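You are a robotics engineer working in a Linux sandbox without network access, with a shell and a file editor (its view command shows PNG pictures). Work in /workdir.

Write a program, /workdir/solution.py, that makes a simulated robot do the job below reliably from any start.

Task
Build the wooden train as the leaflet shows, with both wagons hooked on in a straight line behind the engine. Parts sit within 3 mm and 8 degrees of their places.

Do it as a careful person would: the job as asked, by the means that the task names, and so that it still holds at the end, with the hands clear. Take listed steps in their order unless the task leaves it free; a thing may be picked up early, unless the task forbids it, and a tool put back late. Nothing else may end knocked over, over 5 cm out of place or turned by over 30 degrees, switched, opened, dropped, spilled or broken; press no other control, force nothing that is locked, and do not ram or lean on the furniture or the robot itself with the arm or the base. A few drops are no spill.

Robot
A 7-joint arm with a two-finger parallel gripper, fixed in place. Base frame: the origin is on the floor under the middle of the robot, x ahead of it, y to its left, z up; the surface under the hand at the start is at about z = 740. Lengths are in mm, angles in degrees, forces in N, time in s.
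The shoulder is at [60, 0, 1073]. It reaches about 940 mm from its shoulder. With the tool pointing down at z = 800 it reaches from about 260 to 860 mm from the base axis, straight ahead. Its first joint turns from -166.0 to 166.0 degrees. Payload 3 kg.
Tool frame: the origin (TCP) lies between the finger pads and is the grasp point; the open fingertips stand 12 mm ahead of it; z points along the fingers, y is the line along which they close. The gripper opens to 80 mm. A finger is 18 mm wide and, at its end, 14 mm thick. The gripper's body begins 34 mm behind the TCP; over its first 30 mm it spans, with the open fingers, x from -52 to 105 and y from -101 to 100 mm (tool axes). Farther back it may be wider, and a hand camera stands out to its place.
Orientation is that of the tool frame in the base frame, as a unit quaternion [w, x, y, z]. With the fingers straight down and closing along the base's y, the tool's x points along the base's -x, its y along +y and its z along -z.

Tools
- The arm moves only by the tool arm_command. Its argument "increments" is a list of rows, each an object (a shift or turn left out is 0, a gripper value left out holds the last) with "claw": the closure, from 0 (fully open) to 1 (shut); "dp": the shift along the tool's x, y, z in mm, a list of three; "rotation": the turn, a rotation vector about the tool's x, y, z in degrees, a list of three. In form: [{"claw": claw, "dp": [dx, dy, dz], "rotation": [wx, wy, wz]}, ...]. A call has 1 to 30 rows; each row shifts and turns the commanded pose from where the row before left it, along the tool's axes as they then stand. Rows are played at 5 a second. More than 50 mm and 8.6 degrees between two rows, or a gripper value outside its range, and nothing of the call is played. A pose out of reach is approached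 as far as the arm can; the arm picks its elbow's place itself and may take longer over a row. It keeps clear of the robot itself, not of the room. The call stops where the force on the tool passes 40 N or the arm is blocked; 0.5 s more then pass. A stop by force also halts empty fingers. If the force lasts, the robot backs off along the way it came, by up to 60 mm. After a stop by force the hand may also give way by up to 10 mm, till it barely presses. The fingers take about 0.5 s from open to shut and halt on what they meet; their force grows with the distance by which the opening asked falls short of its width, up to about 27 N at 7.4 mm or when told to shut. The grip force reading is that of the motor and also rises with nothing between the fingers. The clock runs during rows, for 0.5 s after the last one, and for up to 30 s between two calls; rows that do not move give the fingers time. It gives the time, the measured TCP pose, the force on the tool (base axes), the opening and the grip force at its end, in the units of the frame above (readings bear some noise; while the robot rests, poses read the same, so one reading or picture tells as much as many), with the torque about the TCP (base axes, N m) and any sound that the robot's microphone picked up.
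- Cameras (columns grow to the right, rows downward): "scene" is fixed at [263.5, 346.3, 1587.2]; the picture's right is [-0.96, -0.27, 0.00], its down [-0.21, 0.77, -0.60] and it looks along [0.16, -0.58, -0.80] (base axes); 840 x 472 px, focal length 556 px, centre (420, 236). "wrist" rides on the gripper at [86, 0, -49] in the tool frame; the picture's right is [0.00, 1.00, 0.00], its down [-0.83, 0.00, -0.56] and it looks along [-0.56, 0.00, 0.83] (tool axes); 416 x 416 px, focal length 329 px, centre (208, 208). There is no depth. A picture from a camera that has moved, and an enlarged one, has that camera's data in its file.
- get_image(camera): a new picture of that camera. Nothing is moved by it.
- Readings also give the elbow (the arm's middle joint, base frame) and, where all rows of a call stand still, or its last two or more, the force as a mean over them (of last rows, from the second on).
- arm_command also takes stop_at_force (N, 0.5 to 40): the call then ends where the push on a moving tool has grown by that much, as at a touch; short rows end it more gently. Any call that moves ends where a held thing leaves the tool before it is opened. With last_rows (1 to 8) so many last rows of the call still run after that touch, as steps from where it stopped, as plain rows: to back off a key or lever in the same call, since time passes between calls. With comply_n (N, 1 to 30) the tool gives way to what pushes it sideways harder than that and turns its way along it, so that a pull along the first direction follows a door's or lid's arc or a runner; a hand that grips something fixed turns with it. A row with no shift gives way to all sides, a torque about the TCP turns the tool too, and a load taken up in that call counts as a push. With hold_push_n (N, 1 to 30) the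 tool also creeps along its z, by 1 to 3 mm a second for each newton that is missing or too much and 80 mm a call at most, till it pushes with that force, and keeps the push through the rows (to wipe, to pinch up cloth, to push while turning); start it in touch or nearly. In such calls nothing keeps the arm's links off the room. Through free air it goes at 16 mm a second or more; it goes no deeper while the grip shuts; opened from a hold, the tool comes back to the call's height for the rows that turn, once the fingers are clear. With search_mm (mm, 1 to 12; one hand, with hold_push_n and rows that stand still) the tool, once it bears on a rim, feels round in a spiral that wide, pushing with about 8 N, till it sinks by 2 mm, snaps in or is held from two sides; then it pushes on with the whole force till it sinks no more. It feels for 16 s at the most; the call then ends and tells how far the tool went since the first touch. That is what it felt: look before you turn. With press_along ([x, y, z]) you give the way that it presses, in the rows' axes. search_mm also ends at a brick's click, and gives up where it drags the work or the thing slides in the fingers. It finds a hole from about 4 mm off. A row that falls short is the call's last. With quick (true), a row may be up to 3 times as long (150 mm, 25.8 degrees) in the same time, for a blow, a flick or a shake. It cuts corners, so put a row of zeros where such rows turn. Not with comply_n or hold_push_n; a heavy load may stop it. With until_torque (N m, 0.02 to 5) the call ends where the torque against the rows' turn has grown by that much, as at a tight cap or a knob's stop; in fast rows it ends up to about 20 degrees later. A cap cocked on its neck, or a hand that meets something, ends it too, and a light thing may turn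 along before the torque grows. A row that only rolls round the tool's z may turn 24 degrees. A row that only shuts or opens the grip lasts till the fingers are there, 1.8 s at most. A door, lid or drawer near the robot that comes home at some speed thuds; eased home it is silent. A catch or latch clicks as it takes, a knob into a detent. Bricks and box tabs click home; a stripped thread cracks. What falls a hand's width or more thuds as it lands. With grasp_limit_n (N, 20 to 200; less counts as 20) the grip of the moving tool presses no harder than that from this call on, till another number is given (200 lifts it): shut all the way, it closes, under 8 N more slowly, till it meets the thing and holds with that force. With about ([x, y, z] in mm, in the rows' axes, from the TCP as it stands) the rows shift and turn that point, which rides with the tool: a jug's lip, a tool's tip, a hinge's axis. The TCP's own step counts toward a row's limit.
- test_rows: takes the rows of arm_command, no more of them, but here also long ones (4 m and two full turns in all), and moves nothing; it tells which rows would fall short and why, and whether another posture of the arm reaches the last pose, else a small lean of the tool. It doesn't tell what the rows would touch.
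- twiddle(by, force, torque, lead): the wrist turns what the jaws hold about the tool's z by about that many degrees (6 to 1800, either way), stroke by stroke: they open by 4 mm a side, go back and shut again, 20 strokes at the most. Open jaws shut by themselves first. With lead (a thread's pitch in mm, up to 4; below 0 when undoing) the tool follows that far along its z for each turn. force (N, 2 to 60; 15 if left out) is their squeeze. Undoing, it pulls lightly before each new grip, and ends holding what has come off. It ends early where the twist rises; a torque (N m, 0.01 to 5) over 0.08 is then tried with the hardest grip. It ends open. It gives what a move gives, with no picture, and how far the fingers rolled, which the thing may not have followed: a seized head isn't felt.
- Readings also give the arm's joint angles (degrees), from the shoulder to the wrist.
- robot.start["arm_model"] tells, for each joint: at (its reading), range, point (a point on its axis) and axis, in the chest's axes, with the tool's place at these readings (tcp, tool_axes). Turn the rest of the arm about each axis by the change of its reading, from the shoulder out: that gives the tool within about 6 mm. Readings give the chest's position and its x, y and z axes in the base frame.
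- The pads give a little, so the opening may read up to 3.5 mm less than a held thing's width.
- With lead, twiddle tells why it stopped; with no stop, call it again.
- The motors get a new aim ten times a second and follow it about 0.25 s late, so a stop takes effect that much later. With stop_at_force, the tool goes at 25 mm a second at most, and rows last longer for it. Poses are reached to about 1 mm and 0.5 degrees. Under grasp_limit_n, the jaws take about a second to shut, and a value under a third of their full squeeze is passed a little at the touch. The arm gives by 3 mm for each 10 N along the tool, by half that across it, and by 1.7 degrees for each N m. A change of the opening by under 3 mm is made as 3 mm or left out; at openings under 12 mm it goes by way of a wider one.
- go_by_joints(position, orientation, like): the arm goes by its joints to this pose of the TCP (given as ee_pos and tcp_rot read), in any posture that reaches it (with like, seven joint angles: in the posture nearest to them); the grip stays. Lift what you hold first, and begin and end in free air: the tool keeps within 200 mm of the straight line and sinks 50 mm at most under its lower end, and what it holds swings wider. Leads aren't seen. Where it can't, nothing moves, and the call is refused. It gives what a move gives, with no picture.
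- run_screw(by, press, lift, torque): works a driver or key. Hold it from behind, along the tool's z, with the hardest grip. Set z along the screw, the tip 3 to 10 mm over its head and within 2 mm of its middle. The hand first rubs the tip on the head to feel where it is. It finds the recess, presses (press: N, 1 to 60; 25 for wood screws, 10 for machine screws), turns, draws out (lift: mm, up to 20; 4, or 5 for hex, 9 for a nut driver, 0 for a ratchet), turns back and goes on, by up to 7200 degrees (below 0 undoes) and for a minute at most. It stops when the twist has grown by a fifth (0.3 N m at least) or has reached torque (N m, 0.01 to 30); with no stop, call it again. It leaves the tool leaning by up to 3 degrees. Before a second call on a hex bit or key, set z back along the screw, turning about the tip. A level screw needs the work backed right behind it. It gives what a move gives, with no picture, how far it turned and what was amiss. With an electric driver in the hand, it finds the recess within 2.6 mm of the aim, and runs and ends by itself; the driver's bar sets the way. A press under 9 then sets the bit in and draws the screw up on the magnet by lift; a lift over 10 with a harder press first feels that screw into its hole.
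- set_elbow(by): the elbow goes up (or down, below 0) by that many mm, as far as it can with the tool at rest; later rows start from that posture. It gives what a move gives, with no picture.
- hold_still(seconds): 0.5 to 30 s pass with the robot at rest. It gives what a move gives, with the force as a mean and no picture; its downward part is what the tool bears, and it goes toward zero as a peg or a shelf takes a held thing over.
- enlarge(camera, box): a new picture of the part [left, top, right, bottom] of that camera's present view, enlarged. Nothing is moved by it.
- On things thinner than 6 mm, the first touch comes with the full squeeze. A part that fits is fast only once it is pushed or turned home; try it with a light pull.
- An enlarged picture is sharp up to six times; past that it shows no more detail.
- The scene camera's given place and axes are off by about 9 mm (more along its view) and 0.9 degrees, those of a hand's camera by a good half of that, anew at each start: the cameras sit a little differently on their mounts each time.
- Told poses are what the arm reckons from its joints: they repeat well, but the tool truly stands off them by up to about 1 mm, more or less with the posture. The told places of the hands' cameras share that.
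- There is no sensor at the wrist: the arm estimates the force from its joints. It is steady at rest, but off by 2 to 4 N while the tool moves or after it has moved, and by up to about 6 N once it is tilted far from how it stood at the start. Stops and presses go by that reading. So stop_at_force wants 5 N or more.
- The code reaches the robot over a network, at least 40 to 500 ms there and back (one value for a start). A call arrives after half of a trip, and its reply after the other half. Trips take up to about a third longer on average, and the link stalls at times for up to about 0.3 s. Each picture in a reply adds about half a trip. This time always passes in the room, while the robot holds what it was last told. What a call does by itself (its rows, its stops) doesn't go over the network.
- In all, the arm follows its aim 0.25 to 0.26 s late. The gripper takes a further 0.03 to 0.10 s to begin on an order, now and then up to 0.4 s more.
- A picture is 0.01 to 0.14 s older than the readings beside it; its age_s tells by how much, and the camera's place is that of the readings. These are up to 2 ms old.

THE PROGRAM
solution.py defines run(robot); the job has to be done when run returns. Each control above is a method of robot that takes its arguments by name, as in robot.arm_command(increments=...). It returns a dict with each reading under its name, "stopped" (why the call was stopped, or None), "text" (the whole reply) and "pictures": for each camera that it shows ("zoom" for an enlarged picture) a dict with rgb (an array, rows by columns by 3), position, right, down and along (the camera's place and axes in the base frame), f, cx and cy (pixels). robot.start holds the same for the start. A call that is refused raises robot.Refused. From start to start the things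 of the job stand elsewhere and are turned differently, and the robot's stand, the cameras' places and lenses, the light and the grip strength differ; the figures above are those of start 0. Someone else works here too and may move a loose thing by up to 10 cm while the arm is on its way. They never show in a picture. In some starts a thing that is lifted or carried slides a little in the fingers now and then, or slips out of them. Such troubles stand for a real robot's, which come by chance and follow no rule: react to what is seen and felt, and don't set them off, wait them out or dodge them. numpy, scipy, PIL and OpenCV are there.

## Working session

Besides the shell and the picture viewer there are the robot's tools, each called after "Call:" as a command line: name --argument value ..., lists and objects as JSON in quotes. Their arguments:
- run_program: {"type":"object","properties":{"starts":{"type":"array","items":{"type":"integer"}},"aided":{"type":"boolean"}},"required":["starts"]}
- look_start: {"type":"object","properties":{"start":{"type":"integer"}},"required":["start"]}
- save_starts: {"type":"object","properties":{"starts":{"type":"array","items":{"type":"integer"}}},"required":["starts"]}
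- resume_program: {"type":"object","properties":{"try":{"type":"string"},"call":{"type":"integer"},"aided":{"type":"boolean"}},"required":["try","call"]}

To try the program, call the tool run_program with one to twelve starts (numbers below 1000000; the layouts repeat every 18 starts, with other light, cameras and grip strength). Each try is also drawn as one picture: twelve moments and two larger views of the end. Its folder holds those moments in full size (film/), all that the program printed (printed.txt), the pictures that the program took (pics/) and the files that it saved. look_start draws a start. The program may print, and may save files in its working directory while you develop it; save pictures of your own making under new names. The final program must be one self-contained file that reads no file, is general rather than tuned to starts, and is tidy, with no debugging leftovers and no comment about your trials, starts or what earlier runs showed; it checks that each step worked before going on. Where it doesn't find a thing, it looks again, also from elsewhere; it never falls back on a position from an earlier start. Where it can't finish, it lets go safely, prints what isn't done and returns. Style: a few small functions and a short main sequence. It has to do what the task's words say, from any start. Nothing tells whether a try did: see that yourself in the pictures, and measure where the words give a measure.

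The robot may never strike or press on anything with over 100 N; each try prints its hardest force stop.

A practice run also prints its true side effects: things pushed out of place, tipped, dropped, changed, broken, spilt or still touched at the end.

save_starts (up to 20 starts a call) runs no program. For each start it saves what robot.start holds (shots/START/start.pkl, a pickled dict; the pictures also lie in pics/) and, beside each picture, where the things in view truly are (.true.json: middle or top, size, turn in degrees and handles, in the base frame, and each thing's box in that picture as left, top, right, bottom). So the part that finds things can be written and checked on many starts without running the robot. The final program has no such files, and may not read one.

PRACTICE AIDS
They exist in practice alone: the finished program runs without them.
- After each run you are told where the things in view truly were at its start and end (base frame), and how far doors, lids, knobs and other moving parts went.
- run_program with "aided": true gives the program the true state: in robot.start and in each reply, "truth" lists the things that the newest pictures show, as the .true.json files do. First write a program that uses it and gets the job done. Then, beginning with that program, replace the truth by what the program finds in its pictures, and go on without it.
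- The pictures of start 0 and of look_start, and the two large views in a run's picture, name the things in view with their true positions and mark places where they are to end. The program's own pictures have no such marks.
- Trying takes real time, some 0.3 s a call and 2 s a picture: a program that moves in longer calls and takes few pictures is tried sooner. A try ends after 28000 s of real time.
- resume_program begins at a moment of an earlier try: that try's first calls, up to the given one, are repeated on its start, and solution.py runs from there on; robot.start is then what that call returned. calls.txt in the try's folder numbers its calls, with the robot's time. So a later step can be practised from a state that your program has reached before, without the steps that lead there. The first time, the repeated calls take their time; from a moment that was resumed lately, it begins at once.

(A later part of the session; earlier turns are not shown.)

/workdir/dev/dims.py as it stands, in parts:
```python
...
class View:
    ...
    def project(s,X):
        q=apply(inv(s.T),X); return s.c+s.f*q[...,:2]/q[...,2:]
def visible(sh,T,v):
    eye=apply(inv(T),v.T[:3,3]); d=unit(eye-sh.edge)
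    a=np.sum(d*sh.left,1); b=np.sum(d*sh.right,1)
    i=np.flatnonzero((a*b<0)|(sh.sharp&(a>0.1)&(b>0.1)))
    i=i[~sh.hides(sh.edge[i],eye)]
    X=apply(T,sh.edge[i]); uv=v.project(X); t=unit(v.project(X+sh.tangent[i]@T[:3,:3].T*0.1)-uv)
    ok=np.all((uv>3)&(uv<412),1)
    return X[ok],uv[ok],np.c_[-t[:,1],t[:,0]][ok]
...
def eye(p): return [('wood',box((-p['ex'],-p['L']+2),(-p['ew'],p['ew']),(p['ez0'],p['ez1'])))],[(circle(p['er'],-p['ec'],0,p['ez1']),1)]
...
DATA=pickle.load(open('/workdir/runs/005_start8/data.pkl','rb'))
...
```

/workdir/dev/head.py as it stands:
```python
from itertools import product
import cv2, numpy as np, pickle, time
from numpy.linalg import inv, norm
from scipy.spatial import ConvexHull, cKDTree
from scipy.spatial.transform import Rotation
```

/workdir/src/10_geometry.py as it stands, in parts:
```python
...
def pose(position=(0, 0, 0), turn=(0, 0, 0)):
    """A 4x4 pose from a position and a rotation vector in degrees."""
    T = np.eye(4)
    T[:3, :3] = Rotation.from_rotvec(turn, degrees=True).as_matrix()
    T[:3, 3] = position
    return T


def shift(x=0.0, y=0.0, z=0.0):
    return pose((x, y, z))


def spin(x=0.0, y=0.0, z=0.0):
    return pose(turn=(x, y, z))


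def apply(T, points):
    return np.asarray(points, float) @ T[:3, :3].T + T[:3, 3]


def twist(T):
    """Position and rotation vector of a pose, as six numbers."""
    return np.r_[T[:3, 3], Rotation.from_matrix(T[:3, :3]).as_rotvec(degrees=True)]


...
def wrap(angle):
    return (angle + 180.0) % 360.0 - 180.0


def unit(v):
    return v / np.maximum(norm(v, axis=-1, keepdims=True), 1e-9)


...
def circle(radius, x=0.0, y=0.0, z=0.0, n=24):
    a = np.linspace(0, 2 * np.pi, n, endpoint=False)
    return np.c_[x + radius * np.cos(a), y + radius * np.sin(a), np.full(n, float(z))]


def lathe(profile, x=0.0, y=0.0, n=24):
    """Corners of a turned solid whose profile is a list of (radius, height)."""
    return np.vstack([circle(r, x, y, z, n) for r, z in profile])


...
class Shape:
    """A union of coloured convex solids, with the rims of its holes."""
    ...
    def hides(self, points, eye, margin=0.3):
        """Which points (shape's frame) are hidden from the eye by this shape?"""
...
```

Call:
save_starts --starts '[38,39,40,41,42,43,44,45,46,47,48,49,50,51,52,53,54,55,56,57]'

```text
shots/38: start.pkl, pics/000_scene.true.json, pics/000_wrist.true.json
shots/39: start.pkl, pics/000_scene.true.json, pics/000_wrist.true.json
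shots/40: start.pkl, pics/000_scene.true.json, pics/000_wrist.true.json
shots/41: start.pkl, pics/000_scene.true.json, pics/000_wrist.true.json
shots/42: start.pkl, pics/000_scene.true.json, pics/000_wrist.true.json
shots/43: start.pkl, pics/000_scene.true.json, pics/000_wrist.true.json
shots/44: start.pkl, pics/000_scene.true.json, pics/000_wrist.true.json
shots/45: start.pkl, pics/000_scene.true.json, pics/000_wrist.true.json
shots/46: start.pkl, pics/000_scene.true.json, pics/000_wrist.true.json
shots/47: start.pkl, pics/000_scene.true.json, pics/000_wrist.true.json
shots/48: start.pkl, pics/000_scene.true.json, pics/000_wrist.true.json
shots/49: start.pkl, pics/000_scene.true.json, pics/000_wrist.true.json
shots/50: start.pkl, pics/000_scene.true.json, pics/000_wrist.true.json
shots/51: start.pkl, pics/000_scene.true.json, pics/000_wrist.true.json
shots/52: start.pkl, pics/000_scene.true.json, pics/000_wrist.true.json
shots/53: start.pkl, pics/000_scene.true.json, pics/000_wrist.true.json
shots/54: start.pkl, pics/000_scene.true.json, pics/000_wrist.true.json
shots/55: start.pkl, pics/000_scene.true.json, pics/000_wrist.true.json
shots/56: start.pkl, pics/000_scene.true.json, pics/000_wrist.true.json
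shots/57: start.pkl, pics/000_scene.true.json, pics/000_wrist.true.json
```

```bash
cd /workdir; python3 - <<'EOF'
import pickle,cv2,numpy as np
ims=[]
for i in range(56):
    s=pickle.load(open(f'shots/{i}/start.pkl','rb')); c=s['pictures']['wrist']
    im=cv2.resize(c['rgb'][...,::-1],(208,208),interpolation=cv2.INTER_AREA).copy(); cv2.putText(im,str(i),(3,15),0,0.5,(0,255,255)); ims.append(im)
cv2.imwrite('dev/a.png',np.vstack([np.hstack(ims[k*8:k*8+8]) for k in range(7)]))
for i in (0,18,36):
    s=pickle.load(open(f'shots/{i}/start.pkl','rb')); print(s['ee_pos'],s['pictures']['scene']['position'],s['pictures']['wrist']['f'])
EOF
```

```text
[263.5, -355.2, 1066.1] [ 263.5  346.3 1587.2] 328.6
[465.5, -25.5, 1071.5] [ 119.3 -880.  1574.2] 328.6
[483.7, 24.9, 1012.0] [  276.6 -1074.   1397. ] 328.6
```

View /workdir/dev/a.png

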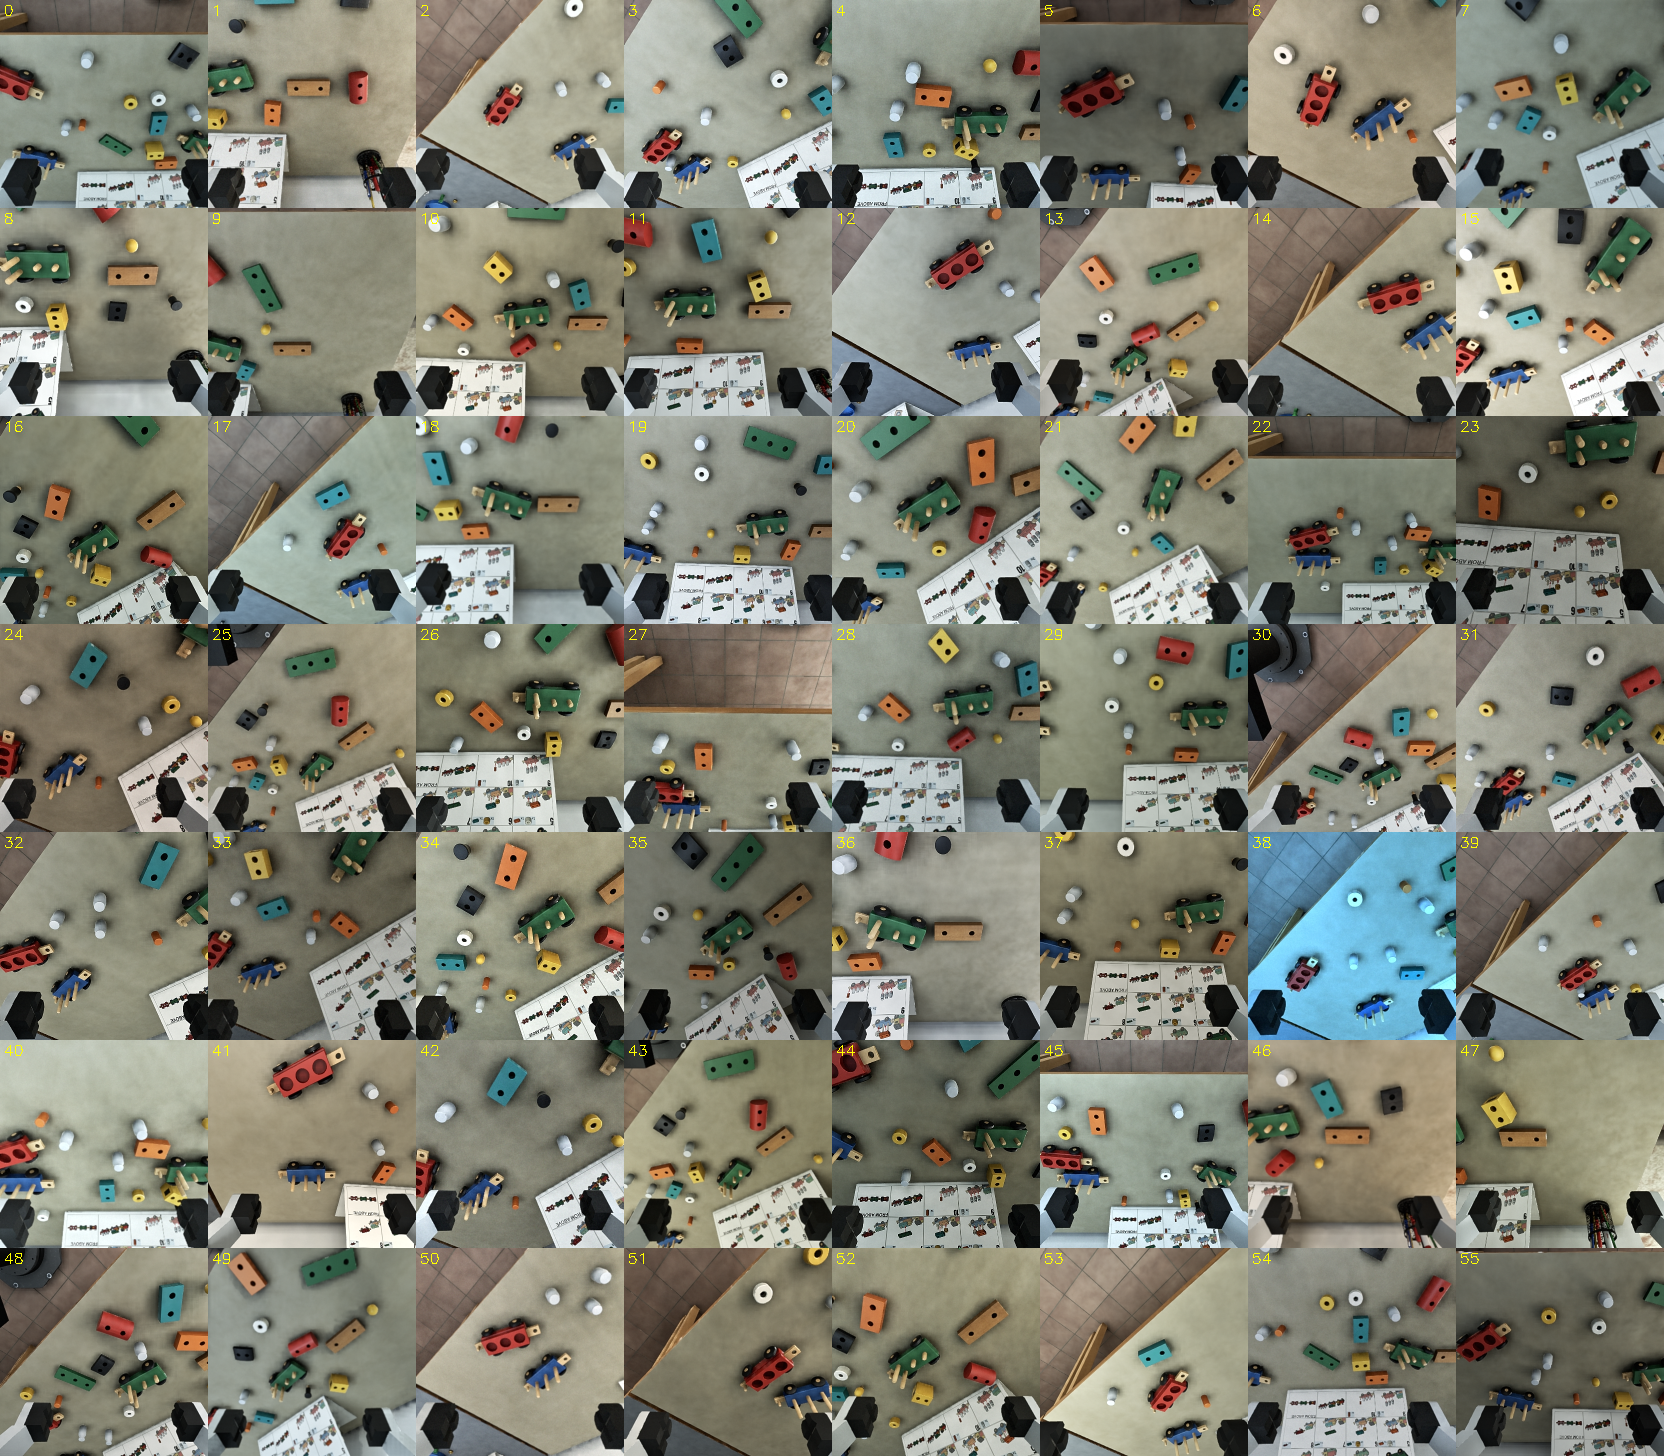

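```bash
cd /workdir; cat > dev/d3.py <<'EOF'
exec(open('/workdir/dev/dims.py').read())
D,P,pp=pickle.load(open('dev/state.pkl','rb'))
def hand(w):
    B=[((-21,21),(-101,101),(-58,-34)),((-32,32),(-104,104),(-105,-58)),((-52,-25),(-20,20),(-100,-55)),((68,106),(-14,14),(-72,-34)),((25,80),(-7,7),(-100,-50))]
    for s in(-1,1): B+=[((-9,9),(s*w/2,s*(w/2+14)),(-12,12)),((-10.5,10.5),(s*(w/2+5),s*(w/2+27)),(-34,-12))]
    return B
def wire(im,v,T,B,k=1):
    for b in B:
        c=np.array(list(product(*b)),float); uv=(v.project(apply(T,c))+.5)*k
        for i in range(8):
            for j in(1,2,4):
                if i&j==0 and (apply(inv(v.T)@T,c[[i,i|j]])[:,2]>10).all(): cv2.line(im,tuple(uv[i].astype(int)),tuple(uv[i|j].astype(int)),(255,0,255),1,cv2.LINE_AA)
def tool(p,q): 
    T=np.eye(4); T[:3,:3]=Rotation.from_quat([*q[1:],q[0]]).as_matrix(); T[:3,3]=p; return T
l=DATA['log'][0]; v=View(l['pic'],D); T=tool(l['r']['ee_pos'],l['r']['tcp_rot'])
print('mount',twist(inv(T)@v.told).round(2), (inv(T)@v.told).round(4))
med=np.median([x['pic']['rgb'] for x in DATA['log'] if x['pic']['f']<340],0)
im=cv2.resize((255*(med[...,::-1]/255)**0.55).astype('u1'),None,fx=4,fy=4,interpolation=cv2.INTER_CUBIC); raw=im.copy(); wire(im,v,T,hand(79.9)[5:],4)
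top=np.vstack([np.hstack([im[1170:,:420],im[1170:,-420:],raw[1170:,:420],raw[1170:,-420:]])])
ims=[]
for f,q,off in[('014',[0.001,0.209,0.978,-0.001],None),('021',[-0.001,-0.547,0.837,0.0],None)]:
    c=json.load(open(f'runs/003_start4/pics/{f}_zoom.json')); c['rgb']=cv2.imread(f'runs/003_start4/pics/{f}_zoom.png'); v=View(c); im=c['rgb'].copy()
    v.c=v.c+eval(sys.argv[1]); wire(im,v,tool([450,-250,930],q),hand(79.9)); ims.append(im)
cv2.imwrite('dev/a.png',np.vstack([top,np.hstack(ims)]))
EOF
python3 dev/d3.py "[3,0]"
```

```text
mount [ 85.64  -0.55 -49.41 -26.83 -26.66  87.14] [[-3.00000e-04 -8.27700e-01 -5.61200e-01  8.56369e+01]
 [ 1.00000e+00 -1.40000e-03  1.50000e-03 -5.48400e-01]
 [-2.00000e-03 -5.61200e-01  8.27700e-01 -4.94115e+01]
 [ 0.00000e+00  0.00000e+00  0.00000e+00  1.00000e+00]]
```

View /workdir/dev/a.png

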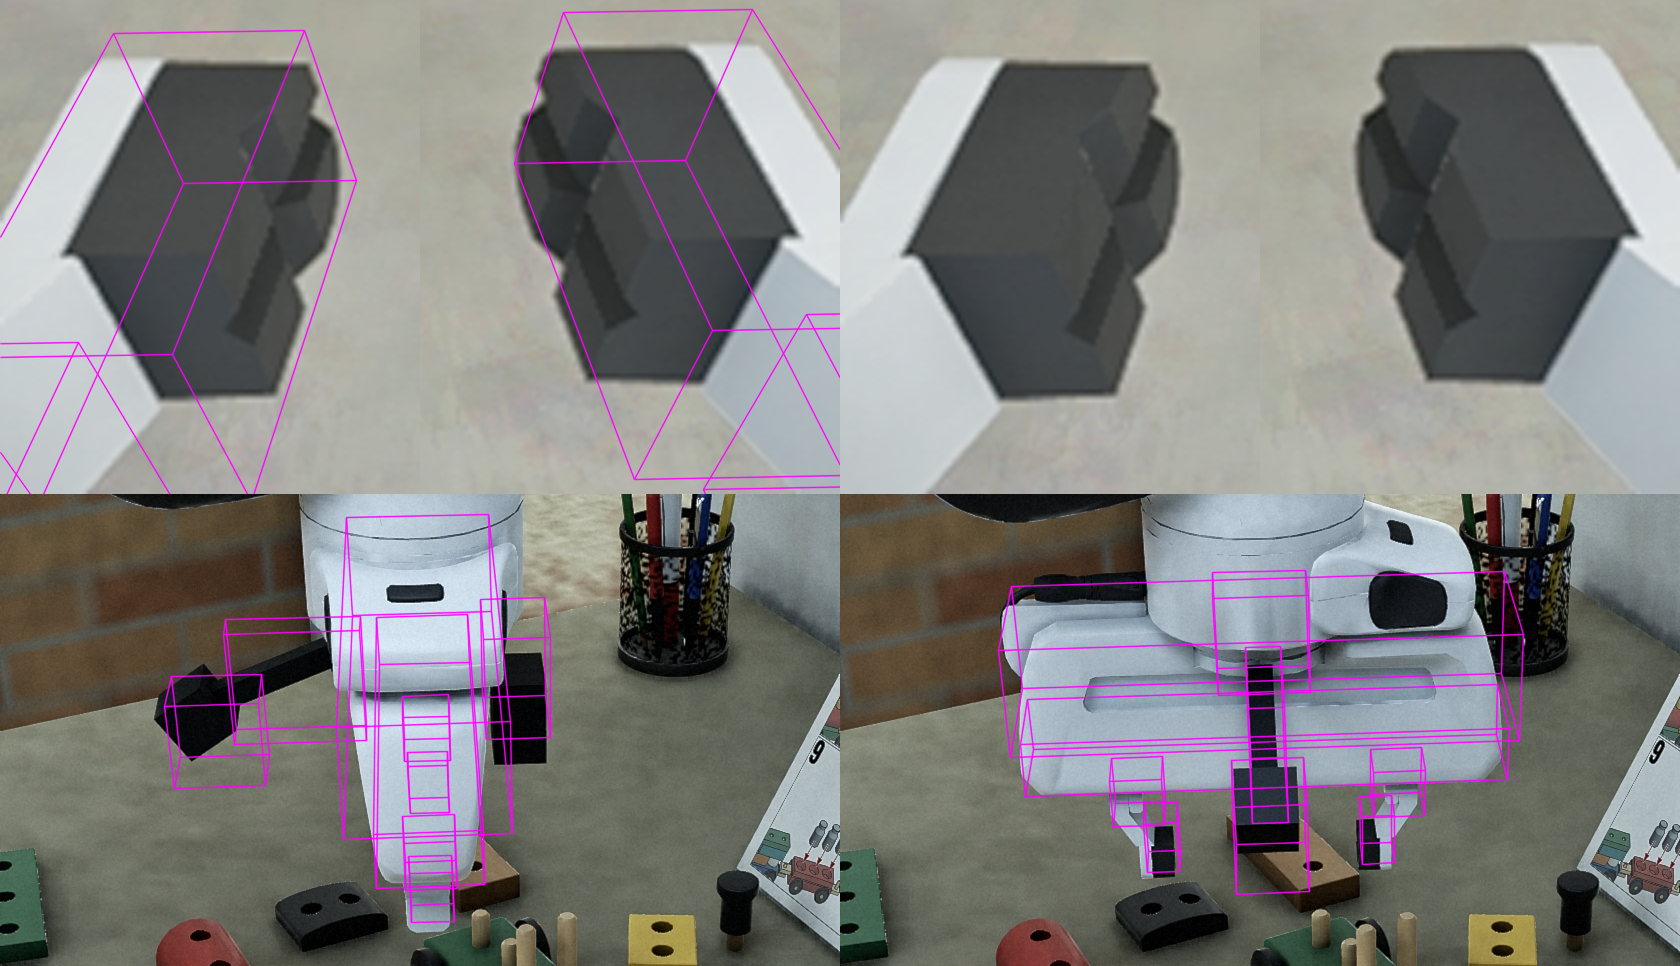

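```bash
cd /workdir; cat > src/00_head.py <<'EOF'
"""Builds the wooden train of the leaflet.

Every part is a small geometric model that is found by its colour and then fitted to the edges
in the wrist camera's pictures. Grasps are planned against those models, the part's seat in the
fingers and its place on the train are measured before each insertion, and each step is looked
at before the next begins. Lengths are in mm, angles in degrees, poses are 4x4 matrices.
"""
from itertools import product

import cv2
import numpy as np
from numpy.linalg import inv, norm
from scipy.spatial import ConvexHull, cKDTree
from scipy.spatial.transform import Rotation

TABLE = 740.0
SHOULDER = np.array([60.0, 0.0, 1073.0])


class Trouble(Exception):
    """A step that did not work out."""


EOF
cat > src/20_parts.py <<'EOF'


def peg(x, y, foot, top, radius=5.1):
    return 'wood', lathe([(radius, foot), (radius, top - 2.3), (radius - 1.8, top)], x, y, 16)


def chassis(colour, eye):
    """Solids and rims of a vehicle; x points to its rear, z = 0 is the table."""
    solids, rims = [], []
    for x, side in product((-37, 37), (-1, 1)):
        for paint, profile in (('black', [(16.7, 27.2), (16.7, 35.0)]),
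                               ('wood', [(5.0, 34.0), (5.0, 35.8)])):
            u, v, w = lathe(profile).T
            solids.append((paint, np.c_[u + x, side * w, v + 16.8]))
    solids += [('wood', box((56, 86.7), (-9.9, 9.9), (12, 18.5), 0.6)), peg(77, 0, 18.5, 36.5, 3.9)]
    if eye:
        solids.append(('wood', box((-87.8, -56), (-11, 11), (22, 29.2))))
        rims.append((circle(5.1, -77, 0, 29.2), 1))
    return solids + [(colour, box((-57.8, 57.8), (-26, 26), (12, 30), 2.2))], rims


def vehicle(colour, load, sockets=(), eye=True):
    solids, rims = chassis(colour, eye)
    return Shape(solids + load, rims + list(sockets))


def drilled(colour, corners, holes, top, radius=5.6):
    """One solid with upright through holes; top(y) is the height of its upper face."""
    rims = []
    for x, y in holes:
        upper = circle(radius, x, y)
        upper[:, 2] = top(upper[:, 1])
        rims += [(upper, 1), (circle(radius, x, y), -1)]
    return Shape([(colour, corners)], rims)


def block(colour, length, width, height, holes):
    corners = box((-length / 2, length / 2), (-width / 2, width / 2), (0, height))
    return drilled(colour, corners, holes, lambda y: height)


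def extrude(ys, zs, length):
    return np.vstack([np.c_[np.full(len(ys), x), ys, zs] for x in (-length / 2, length / 2)])


def boiler():
    a = np.radians(np.linspace(-145, 145, 27))
    return drilled('red', extrude(22 * np.sin(a), 18 + 22 * np.cos(a), 69.6), [(-17, 0), (17, 0)],
                   lambda y: 18 + np.sqrt(22 ** 2 - y ** 2), 5.4)


def roof():
    def top(y):
        return 14.9 - 4.9 * (y / 26.6) ** 2
    ys = np.linspace(-26.6, 26.6, 9)
    corners = extrude(np.r_[ys, -26.6, 26.6], np.r_[top(ys), 0, 0], 41.6)
    return drilled('black', corners, [(0, -12), (0, 12)], top, 5.7)


def ring(colour):
    corners = lathe([(15.6, 0), (17.1, 1.5), (17.1, 20.5), (15.6, 22)])
    return drilled(colour, corners, [(0, 0)], lambda y: 22, 5.5)


def turned(colour, *profiles, dowel=False):
    foot = [('wood', lathe([(3.8, 0), (5, 1.5), (5, 14)], n=16))] if dowel else []
    return Shape(foot + [(colour, lathe(profile)) for profile in profiles])


def leaflet():
    """The A3 sheet on its stand; x points from the middle of its foot to behind it."""
    return Shape([('white', apply(spin(y=-60), box((0, 297), (-210, 210), (-2, 1))))])


class Kind:
    """What is known of a sort of part.

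    turn:  the least turn about its upright axis that leaves it the same (0 if it is round).
    grips: (point, azimuths of the hand, width, cost) for each way to hold it.
    """

    def __init__(self, colour, shape, turn, grips=()):
        self.colour, self.shape, self.turn, self.grips = colour, shape, turn, grips


ACROSS, ALONG, AROUND = (0, 180), (90, 270), tuple(range(0, 360, 15))


def grips(azimuths, width, heights, x=0.0, cost=0.0):
    """Grips at several heights, the first one preferred."""
    return [((x, 0, z), azimuths, width, cost + 2 * i) for i, z in enumerate(heights)]


def catalogue():
    two, three = [(-18.5, 0), (18.5, 0)], [(-37, 0), (0, 0), (37, 0)]
    long_grips = grips(ACROSS, 40, (16, 20, 23)) + grips(ALONG, 72, (16,), cost=25)
    ring_grips = grips(AROUND, 34, (16, 20, 23))
    engine = vehicle('green', [peg(-36.5, 0, 30, 50.3), peg(-2.5, 0, 30, 50.3),
                               peg(37, -12, 30, 83.2), peg(37, 12, 30, 83.2)], eye=False)
    goods = vehicle('blue', [peg(x, y, 30, 85) for x, y in three])
    milk = vehicle('red', [('red', box((-55.8, 55.8), (-22, 22), (30, 41.8)))],
                   [(circle(13.7, x, y, 41.8, 40), 1) for x, y in three])
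    churn = turned('white', [(11.2, 0), (13.1, 1.9), (13.1, 29.8), (7.7, 39)],
                   [(7.7, 39), (7.7, 42.8)], [(10.4, 42.8), (10.4, 46.3), (9.4, 47.3)])
    chimney = turned('black', [(9, 14), (9, 34.2)],
                     [(9, 34.2), (11.9, 39), (11.9, 44.2), (10.9, 45.2)], dowel=True)
    dome = turned('yellow', [(11.1, 14), (11.1, 24.8), (8.4, 31.2), (4, 34)], dowel=True)
    return {
        'engine': Kind('green', engine, 360, grips(ACROSS, 34, (58, 68), x=37)),
        'goods wagon': Kind('blue', goods, 360, grips(AROUND, 10, (60, 68, 76))),
        'milk wagon': Kind('red', milk, 360, grips(ACROSS, 52, (24, 29))),
        'plank': Kind('green', block('green', 110, 40, 12, three), 180, grips(ACROSS, 40, (14,))),
        'boiler': Kind('red', boiler(), 180,
                       grips(ACROSS, 44, (23, 26)) + grips(ALONG, 70, (26,), cost=25)),
        'orange block': Kind('orange', block('orange', 72, 40, 22, two), 180, long_grips),
        'teal block': Kind('teal', block('teal', 72, 40, 22, two), 180, long_grips),
        'spare plank': Kind('wood', block('wood', 100, 40, 16, [(-28, 0), (28, 0)]), 180),
        'cab': Kind('yellow', block('yellow', 35.6, 49.6, 44, [(0, -12), (0, 12)]), 180,
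                    grips(ACROSS, 50, (28, 36)) + grips(ALONG, 36, (28, 36), cost=5)),
        'roof': Kind('black', roof(), 180,
                     grips(ALONG, 42, (14,)) + grips(ACROSS, 54, (14,), cost=3)),
        'white ring': Kind('white', ring('white'), 0, ring_grips),
        'yellow ring': Kind('yellow', ring('yellow'), 0, ring_grips),
        'churn': Kind('white', churn, 0, grips(AROUND, 26, (27, 32))),
        'chimney': Kind('black', chimney, 0, grips(AROUND, 24, (37,))),
        'dome': Kind('yellow', dome, 0, grips(AROUND, 22, (26,))),
        'lamp': Kind('orange', turned('orange', [(9.5, 0), (9.5, 32.4), (7.9, 34)]), 0,
                     grips(AROUND, 19, (25, 30, 34))),
    }


def hand_boxes(opening):
    """The hand as boxes (low corner, high corner) in the tool frame; the fingers come first."""
    boxes = []
    for side in (-1, 1):
        boxes.append([(-9, 9), side * (opening / 2 + np.array([0, 14])), (-12, 12)])
        boxes.append([(-10.5, 10.5), side * (opening / 2 + np.array([6, 27])), (-34, -10)])
    boxes += [[(-22, 22), (-101, 101), (-58, -34)], [(-32, 32), (-104, 104), (-150, -58)],
              [(-53, -25), (-21, 21), (-90, -43)], [(70, 113), (-15, 15), (-80, -38)],
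              [(25, 80), (-8, 8), (-105, -60)], [(-55, 55), (-55, 55), (-260, -105)]]
    return np.sort(np.array(boxes, float), axis=2).transpose(0, 2, 1)
EOF
cat > src/30_vision.py <<'EOF'


# ---------------------------------------------------------------- pictures

COLOURS = ('table', 'red', 'orange', 'wood', 'yellow', 'green', 'teal', 'blue', 'white', 'black')
UNKNOWN = 255


def ramp(x, zero, one):
    return np.clip((x - zero) / (one - zero), 0, 1)


class View:
    """A picture with its camera; `cover` lists (shape, pose) of the hand's things in view."""

    def __init__(self, picture, correction, cover=()):
        axes = np.c_[picture['right'], picture['down'], picture['along']]
        self.told = pose(picture['position'], Rotation.from_matrix(axes).as_rotvec(degrees=True))
        self.pose = self.told @ correction
        self.f = picture['f']
        self.centre = np.array([picture['cx'], picture['cy']]) - 0.5
        self.image = cv2.GaussianBlur(np.asarray(picture['rgb'], np.float32), (0, 0), 0.7)
        self.size = np.array(self.image.shape[1::-1])
        self.cover = list(cover)
        self.colours = None

    @property
    def eye(self):
        return self.pose[:3, 3]

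    def project(self, points):
        local = (points - self.eye) @ self.pose[:3, :3]
        return self.centre + self.f * local[..., :2] / np.maximum(local[..., 2:], 1e-3)

    def inside(self, pixels, margin=3):
        return np.all((pixels >= margin) & (pixels <= self.size - 1 - margin), axis=-1)

    def ground(self, pixels, z=TABLE):
        """Where the rays of these pixels meet the level plane at height z."""
        flat = (np.asarray(pixels, float) - self.centre) / self.f
        rays = np.concatenate([flat, np.ones_like(flat[..., :1])], -1) @ self.pose[:3, :3].T
        return self.eye + rays * (z - self.eye[2]) / np.minimum(rays[..., 2:], -1e-3)

    def scale(self, point):
        """Pixels to the millimetre at a point."""
        return self.f / max((point - self.eye) @ self.pose[:3, 2], 1.0)

    def outline(self, corners):
        """The polygon that a convex solid covers in the picture."""
        depth = (corners - self.eye) @ self.pose[:3, 2] - 20
        if depth.min() < 0:
            ahead, behind = np.meshgrid(np.flatnonzero(depth > 0), np.flatnonzero(depth <= 0))
            a, b = corners[ahead.ravel()], corners[behind.ravel()]
            share = (depth[ahead] / (depth[ahead] - depth[behind])).reshape(-1, 1)
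            corners = np.vstack([corners[depth > 0], a + (b - a) * share])
        if len(corners) < 3:
            return None
        return cv2.convexHull(self.project(corners).astype(np.float32))[:, 0]

    def paint(self, bodies, size=None, origin=(0, 0), zoom=1.0):
        """A picture of colour numbers (0 where nothing is) of (shape, pose) bodies."""
        canvas = np.zeros(tuple(self.size[::-1] if size is None else size), np.uint8)
        for shape, T in bodies:
            patches = [(COLOURS.index(c), v) for c, v in zip(shape.colours, shape.corners)]
            patches += [(UNKNOWN, rim) for rim, facing in shape.rims
                        if facing * T[:3, 2] @ (self.eye - apply(T, rim[0])) > 0]
            for number, corners in patches:
                polygon = self.outline(apply(T, corners))
                if polygon is not None:
                    polygon = ((polygon - origin + 0.5) * zoom - 0.5) * 8
                    cv2.fillConvexPoly(canvas, polygon.round().astype(np.int32), number, shift=3)
        return canvas

    def steps(self, pixels, normals, reach):
        """Offset and strength of the best colour step along each normal, within reach."""
        s = np.arange(-np.ceil(reach) - 1, np.ceil(reach) + 1.1, 0.5)
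        line = pixels[:, None] + normals[:, None] * s[:, None]
        aside = normals[:, None, ::-1] * (1, -1)
        profile = sum(cv2.remap(self.image, (line + k * aside).astype(np.float32), None,
                                cv2.INTER_LINEAR, borderMode=cv2.BORDER_REPLICATE)
                      for k in (-1, 0, 1)) / 3
        change = profile[:, 2:] - profile[:, :-2]
        grey = change.mean(2)
        step = np.sqrt(grey ** 2 + 3 * np.sum((change - grey[..., None]) ** 2, 2))
        step /= profile[:, 1:-1].mean(2) + 50
        before, at, after, s = step[:, :-2], step[:, 1:-1], step[:, 2:], s[2:-2]
        merit = (at >= before) * (at >= after) * np.minimum(at, 0.2) * np.exp(-(s / reach) ** 2)
        best = np.arange(len(pixels)), merit.argmax(1)
        bend = np.minimum(before[best] - 2 * at[best] + after[best], -1e-6)
        offset = s[best[1]] + 0.25 * np.clip((before[best] - after[best]) / bend, -1, 1)
        return offset, ramp(at[best], 0.02, 0.07) * (merit[best] > 0)


# ---------------------------------------------------------------- fitting models to edges

def visible_edges(shape, T, view, blockers):
    """Numbers of the shape's edge points that show in the view, and their share of all."""
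    eye = apply(inv(T), view.eye)
    sight = unit(eye - shape.edge)
    left, right = np.sum(sight * shape.left, 1), np.sum(sight * shape.right, 1)
    chosen = np.flatnonzero((left * right < 0) | (shape.sharp & (left > 0.1) & (right > 0.1)))
    chosen = chosen[~shape.hides(shape.edge[chosen], eye)]
    count = max(len(chosen), 1)
    chosen = chosen[view.inside(view.project(apply(T, shape.edge[chosen])))]
    for margin, bodies in ((-1.0, view.cover), (0.3, blockers)):
        for other, where in bodies:
            local = inv(where)
            points, eye = apply(local @ T, shape.edge[chosen]), apply(local, view.eye)
            aside = norm(np.cross(unit(points - eye), other.centre - eye), axis=1)
            if np.any(aside < other.radius):
                chosen = chosen[~other.hides(points, eye, margin)]
    return chosen, len(chosen) / count


def match_edges(shape, T, view, chosen, reach):
    """For edge points: their places, offsets to the picture's edges (px), weights, and how
    the offsets change per mm of the points' movement."""
    points = apply(T, shape.edge[chosen])
    pixels = view.project(points)
    along = unit(view.project(points + 0.1 * shape.tangent[chosen] @ T[:3, :3].T) - pixels)
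    normals = along[:, ::-1] * (-1, 1)
    offset, strength = view.steps(pixels, normals, reach)
    slope = np.stack([np.sum((view.project(points + 0.01 * axis) - pixels) * normals, 1) * 100
                      for axis in np.eye(3)], 1)
    return points, offset, strength, slope


def motion_rows(points, slope, frame):
    """How the offsets change with a shift and turn about the axes of a frame."""
    local = slope @ frame[:3, :3]
    return np.c_[local, np.radians(np.cross(apply(inv(frame), points), local))]


def fit(shape, T, views, blockers, spread, axes=np.eye(4), reaches=(4, 2.5, 1.5, 1, 0.7)):
    """Move a pose to where the shape's edges meet those of the pictures.

    spread is how far it may be off along and about the given axes. Returns the pose, the share
    of its visible edges that were found, and the share of its edges that is visible.
    """
    frame = axes.copy()
    frame[:3, 3] = apply(T, shape.centre)
    prior, change, start = np.diag(1 / np.square(spread)), np.zeros(6), inv(frame) @ T
    seen_at, support, share = None, 0.0, 0.0
    for reach in reaches:
        if seen_at is None or norm(change - seen_at) > 1.5:
            seen_at = change.copy()
            sights = [(view, *visible_edges(shape, T, view, blockers)) for view in views]
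            sights = [sight for sight in sights if len(sight[1]) >= 12]
            if not sights:
                return T, 0.0, 0.0
            share = max(sight[2] for sight in sights)
        normal, right, found = prior.copy(), -prior @ change, []
        moved = frame @ pose(change[:3], change[3:])
        for view, chosen, _ in sights:
            pixels = max(2.0, reach * view.scale(frame[:3, 3]))
            points, offset, strength, slope = match_edges(shape, T, view, chosen, pixels)
            rows = motion_rows(points, slope, moved)
            weight = strength / (1 + (2.5 * offset / pixels) ** 2) ** 2
            normal += rows.T @ (rows * weight[:, None])
            right += rows.T @ (weight * offset)
            found.append((strength > 0.3) & (np.abs(offset) < 0.6 * pixels))
        change = change + np.linalg.solve(normal, right)
        T = frame @ pose(change[:3], change[3:]) @ start
        support = np.concatenate(found).mean()
    return T, support, share
EOF
cat > dev/load.py <<'EOF'
import glob,pickle,json,time,sys,os
for f in sorted(glob.glob('/workdir/src/*.py')): exec(compile(open(f).read(),f,'exec'))
NAMES={'toy engine':'engine','red boiler block':'boiler','black chimney':'chimney','yellow steam dome':'dome','yellow cab block':'cab','black cab roof':'roof','goods wagon':'goods wagon','orange long block':'orange block','white round block':'white ring','teal long block':'teal block','yellow round block':'yellow ring','green plank':'plank','milk wagon':'milk wagon','toy milk churn':'churn','orange tail lamp':'lamp'}
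def true_pose(t): return pose((*t['centre'][:2],740),(0,0,t['yaw']))@shift({'toy engine':-14.5}.get(t['name'],0))
def overlay(view,bodies,k=1,blockers=True):
    im=cv2.resize(view.image[...,::-1].astype('u1'),None,fx=k,fy=k,interpolation=cv2.INTER_CUBIC)
    for i,(sh,T) in enumerate(bodies):
        ch,_=visible_edges(sh,T,view,[b for j,b in enumerate(bodies) if j!=i and blockers])
        for p in view.project(apply(T,sh.edge[ch])): cv2.circle(im,tuple(((p+0.5)*k*16-8).astype(int)),10,(255,0,255),-1,cv2.LINE_AA,4)
    return im
def montage(ims,cols,name):
    ims=list(ims)+[np.zeros_like(ims[0])]*(-len(ims)%cols)
    cv2.imwrite(name,np.vstack([np.hstack(ims[i:i+cols]) for i in range(0,len(ims),cols)]))
EOF
cat > dev/stats.py <<'EOF'
exec(open('/workdir/dev/load.py').read())
t=time.time(); K=catalogue(); print('cat',time.time()-t,{k:(len(v.shape.edge),len(v.shape.skin)) for k,v in K.items()})
S={}
for i in range(58):
    s=pickle.load(open(f'shots/{i}/start.pkl','rb')); v=View(s['pictures']['wrist'],np.eye(4))
    T=[t for t in json.load(open(f'shots/{i}/pics/000_wrist.true.json'))['things']]
    B=[(K[NAMES[t['name']]].shape,true_pose(t)) for t in T if t['name'] in NAMES]
    for t in T:
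        if 'box' not in t or t['name'] not in NAMES: continue
        b=t['box']
        if min(b[:2])<5 or b[2]>410 or b[3]>300: continue
        n=NAMES[t['name']]; sh=K[n].shape; P=true_pose(t)
        uv=v.project(apply(P,sh.skin)); c=(uv.min(0)+uv.max(0))/2; z=740+sh.centre[2]
        P[:3,3]+=v.ground([(b[0]+b[2])/2-.5,(b[1]+b[3])/2-.5],z)-v.ground(c,z)
        P,sup,share=fit(sh,P,[v],[],[3,3,3,.01,.01,2])
        if sup<0.6: continue
        lab=v.paint([(sh,P)]); m=cv2.erode((lab==COLOURS.index(K[n].colour)).astype('u1'),np.ones((4,4)))>0
        d=cv2.distanceTransform((lab==0).astype('u1'),cv2.DIST_L2,3)
        tab=np.median(v.image[(d>3)&(d<110)],0)
        S.setdefault(n,[]).append((i,tab,v.image[m],sup))
        S.setdefault('table',[]).append((i,tab,v.image[(d>2.5)&(d<8)],1))
pickle.dump(S,open('dev/colours.pkl','wb'))
for n,L in S.items():
    rel=np.vstack([np.log((p[np.random.randint(len(p),size=200)]+8)/(t+8)) for i,t,p,s in L if i!=38 and len(p)])
    x=rel[:,0]-(rel[:,1]+rel[:,2])/2; y=(rel[:,1]-rel[:,2])*0.866
    h=np.degrees(np.arctan2(y,x)); h0=np.degrees(np.arctan2(y.mean(),x.mean())); h=h0+wrap(h-h0)
    q=lambda a,d: np.percentile(a,[2,15,50,85,98]).round(d)
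    print(f'{n:13}',len(L),'sup',np.percentile([l[3] for l in L],[0,50]).round(2),'hue',q(h,0),'sat',q(np.hypot(x,y),2),'max',q(rel.max(1),2))
    if n in('table','churn','white ring','roof','chimney'): print('      x',q(x,2),'y',q(y,2))
EOF
python3 dev/stats.py
```

```text
cat 0.41580891609191895 {'engine': (5104, 4036), 'goods wagon': (5408, 4375), 'milk wagon': (3916, 4471), 'plank': (584, 1410), 'boiler': (1555, 1614), 'orange block': (460, 1206), 'teal block': (460, 1206), 'spare plank': (516, 1434), 'cab': (448, 1226), 'roof': (584, 806), 'white ring': (744, 434), 'yellow ring': (744, 434), 'churn': (1344, 604), 'chimney': (1144, 468), 'dome': (832, 319), 'lamp': (720, 330)}
roof          17 sup [0.64 0.99] hue [-181. -144. -139. -136. -129.] sat [0.05 0.16 0.25 0.29 0.35] max [-2.34 -1.34 -0.97 -0.59 -0.37]
      x [-0.28 -0.22 -0.19 -0.12 -0.02] y [-0.21 -0.19 -0.16 -0.11  0.01]
table         288 sup [1. 1.] hue [  7.  43. 176. 220. 289.] sat [0.   0.01 0.02 0.05 0.15] max [-0.75 -0.38 -0.14  0.    0.12]
      x [-0.1  -0.03 -0.01  0.02  0.07] y [-0.05 -0.02  0.    0.02  0.05]
white ring    26 sup [0.78 0.93] hue [-147. -138. -129. -119.   24.] sat [0.02 0.08 0.12 0.17 0.22] max [-0.19  0.16  0.54  0.74  0.89]
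      x [-0.17 -0.11 -0.08 -0.04  0.03] y [-0.15 -0.12 -0.09 -0.06  0.01]
teal block    19 sup [0.74 0.94] hue [-175. -171. -169. -168. -167.] sat [0.6  0.77 0.86 0.94 1.01] max [-0.89 -0.34  0.14  0.21  0.31]
yellow ring   15 sup [0.9  0.92] hue [46. 48. 50. 52. 53.] sat [0.45 0.58 0.69 0.91 1.11] max [-0.52 -0.12  0.39  0.49  0.62]
churn         80 sup [0.68 0.87] hue [-146. -140. -136. -132. -126.] sat [0.07 0.13 0.18 0.23 0.29] max [-0.52  0.01  0.41  0.63  0.77]
      x [-0.22 -0.17 -0.13 -0.09 -0.05] y [-0.18 -0.16 -0.13 -0.09 -0.04]
boiler        16 sup [0.67 0.91] hue [-12.  -5.  -1.   3.   6.] sat [0.49 0.71 0.93 1.11 1.33] max [-0.64 -0.27  0.11  0.25  0.4 ]
chimney       14 sup [0.61 0.95] hue [-309. -151. -141. -135.  -55.] sat [0.02 0.08 0.25 0.3  0.36] max [-2.01 -1.48 -1.04 -0.62 -0.37]
      x [-0.29 -0.23 -0.18 -0.05  0.07] y [-0.22 -0.2  -0.16 -0.02  0.08]
orange block  32 sup [0.73 0.96] hue [21. 24. 27. 30. 32.] sat [0.44 0.64 0.78 1.03 1.26] max [-0.61 -0.19  0.31  0.39  0.47]
milk wagon    6 sup [0.72 0.84] hue [-15.  -5.  -2.   1.  17.] sat [0.23 0.73 0.86 1.06 1.41] max [-1.18 -0.39  0.07  0.18  0.25]
dome          24 sup [0.83 0.92] hue [46. 48. 50. 52. 54.] sat [0.31 0.52 0.69 0.85 0.97] max [-0.07  0.14  0.34  0.49  0.61]
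engine        13 sup [0.71 0.86] hue [154. 160. 162. 165. 187.] sat [0.28 0.45 0.5  0.54 0.6 ] max [-1.37 -0.63 -0.39 -0.26 -0.12]
cab           17 sup [0.71 0.94] hue [44. 47. 50. 52. 55.] sat [0.3  0.53 0.69 0.92 1.02] max [-1.11 -0.19  0.35  0.46  0.56]
plank         8 sup [0.94 0.97] hue [153. 161. 163. 168. 174.] sat [0.32 0.4  0.49 0.53 0.59] max [-0.98 -0.35 -0.29 -0.18 -0.05]
goods wagon   1 sup [0.82 0.82] hue [-149. -147. -146. -143.   23.] sat [0.12 0.76 0.94 1.01 1.08] max [-1.1  -0.21 -0.03  0.07  0.29]
```

```bash
cd /workdir; cat > dev/aim.py <<'EOF'
exec(open('/workdir/dev/load.py').read())
R=[]
for i in range(58):
    s=pickle.load(open(f'shots/{i}/start.pkl','rb')); v=View(s['pictures']['scene'],np.eye(4)); g=v.ground(v.centre)
    T=json.load(open(f'shots/{i}/pics/000_scene.true.json'))['things']
    az=lambda p:np.degrees(np.arctan2(p[1],p[0]-60)); a=[az(t['centre'])-az(g) for t in T]
    R.append([np.hypot(g[0]-60,g[1]),az(g),min(a),max(a),norm(g[:2]-np.mean([t['centre'][:2] for t in T],0)),az(s['ee_pos'])-az(g)])
print(np.percentile(R,[0,10,50,90,100],axis=0).round())
EOF
python3 dev/aim.py
```

```text
[[391. -35. -53.  21.   7. -52.]
 [465. -26. -43.  30.  35. -34.]
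 [535.  25. -38.  43.  68.  -0.]
 [637.  45. -28.  52. 130.  37.]
 [709.  64. -21.  58. 154.  48.]]
```

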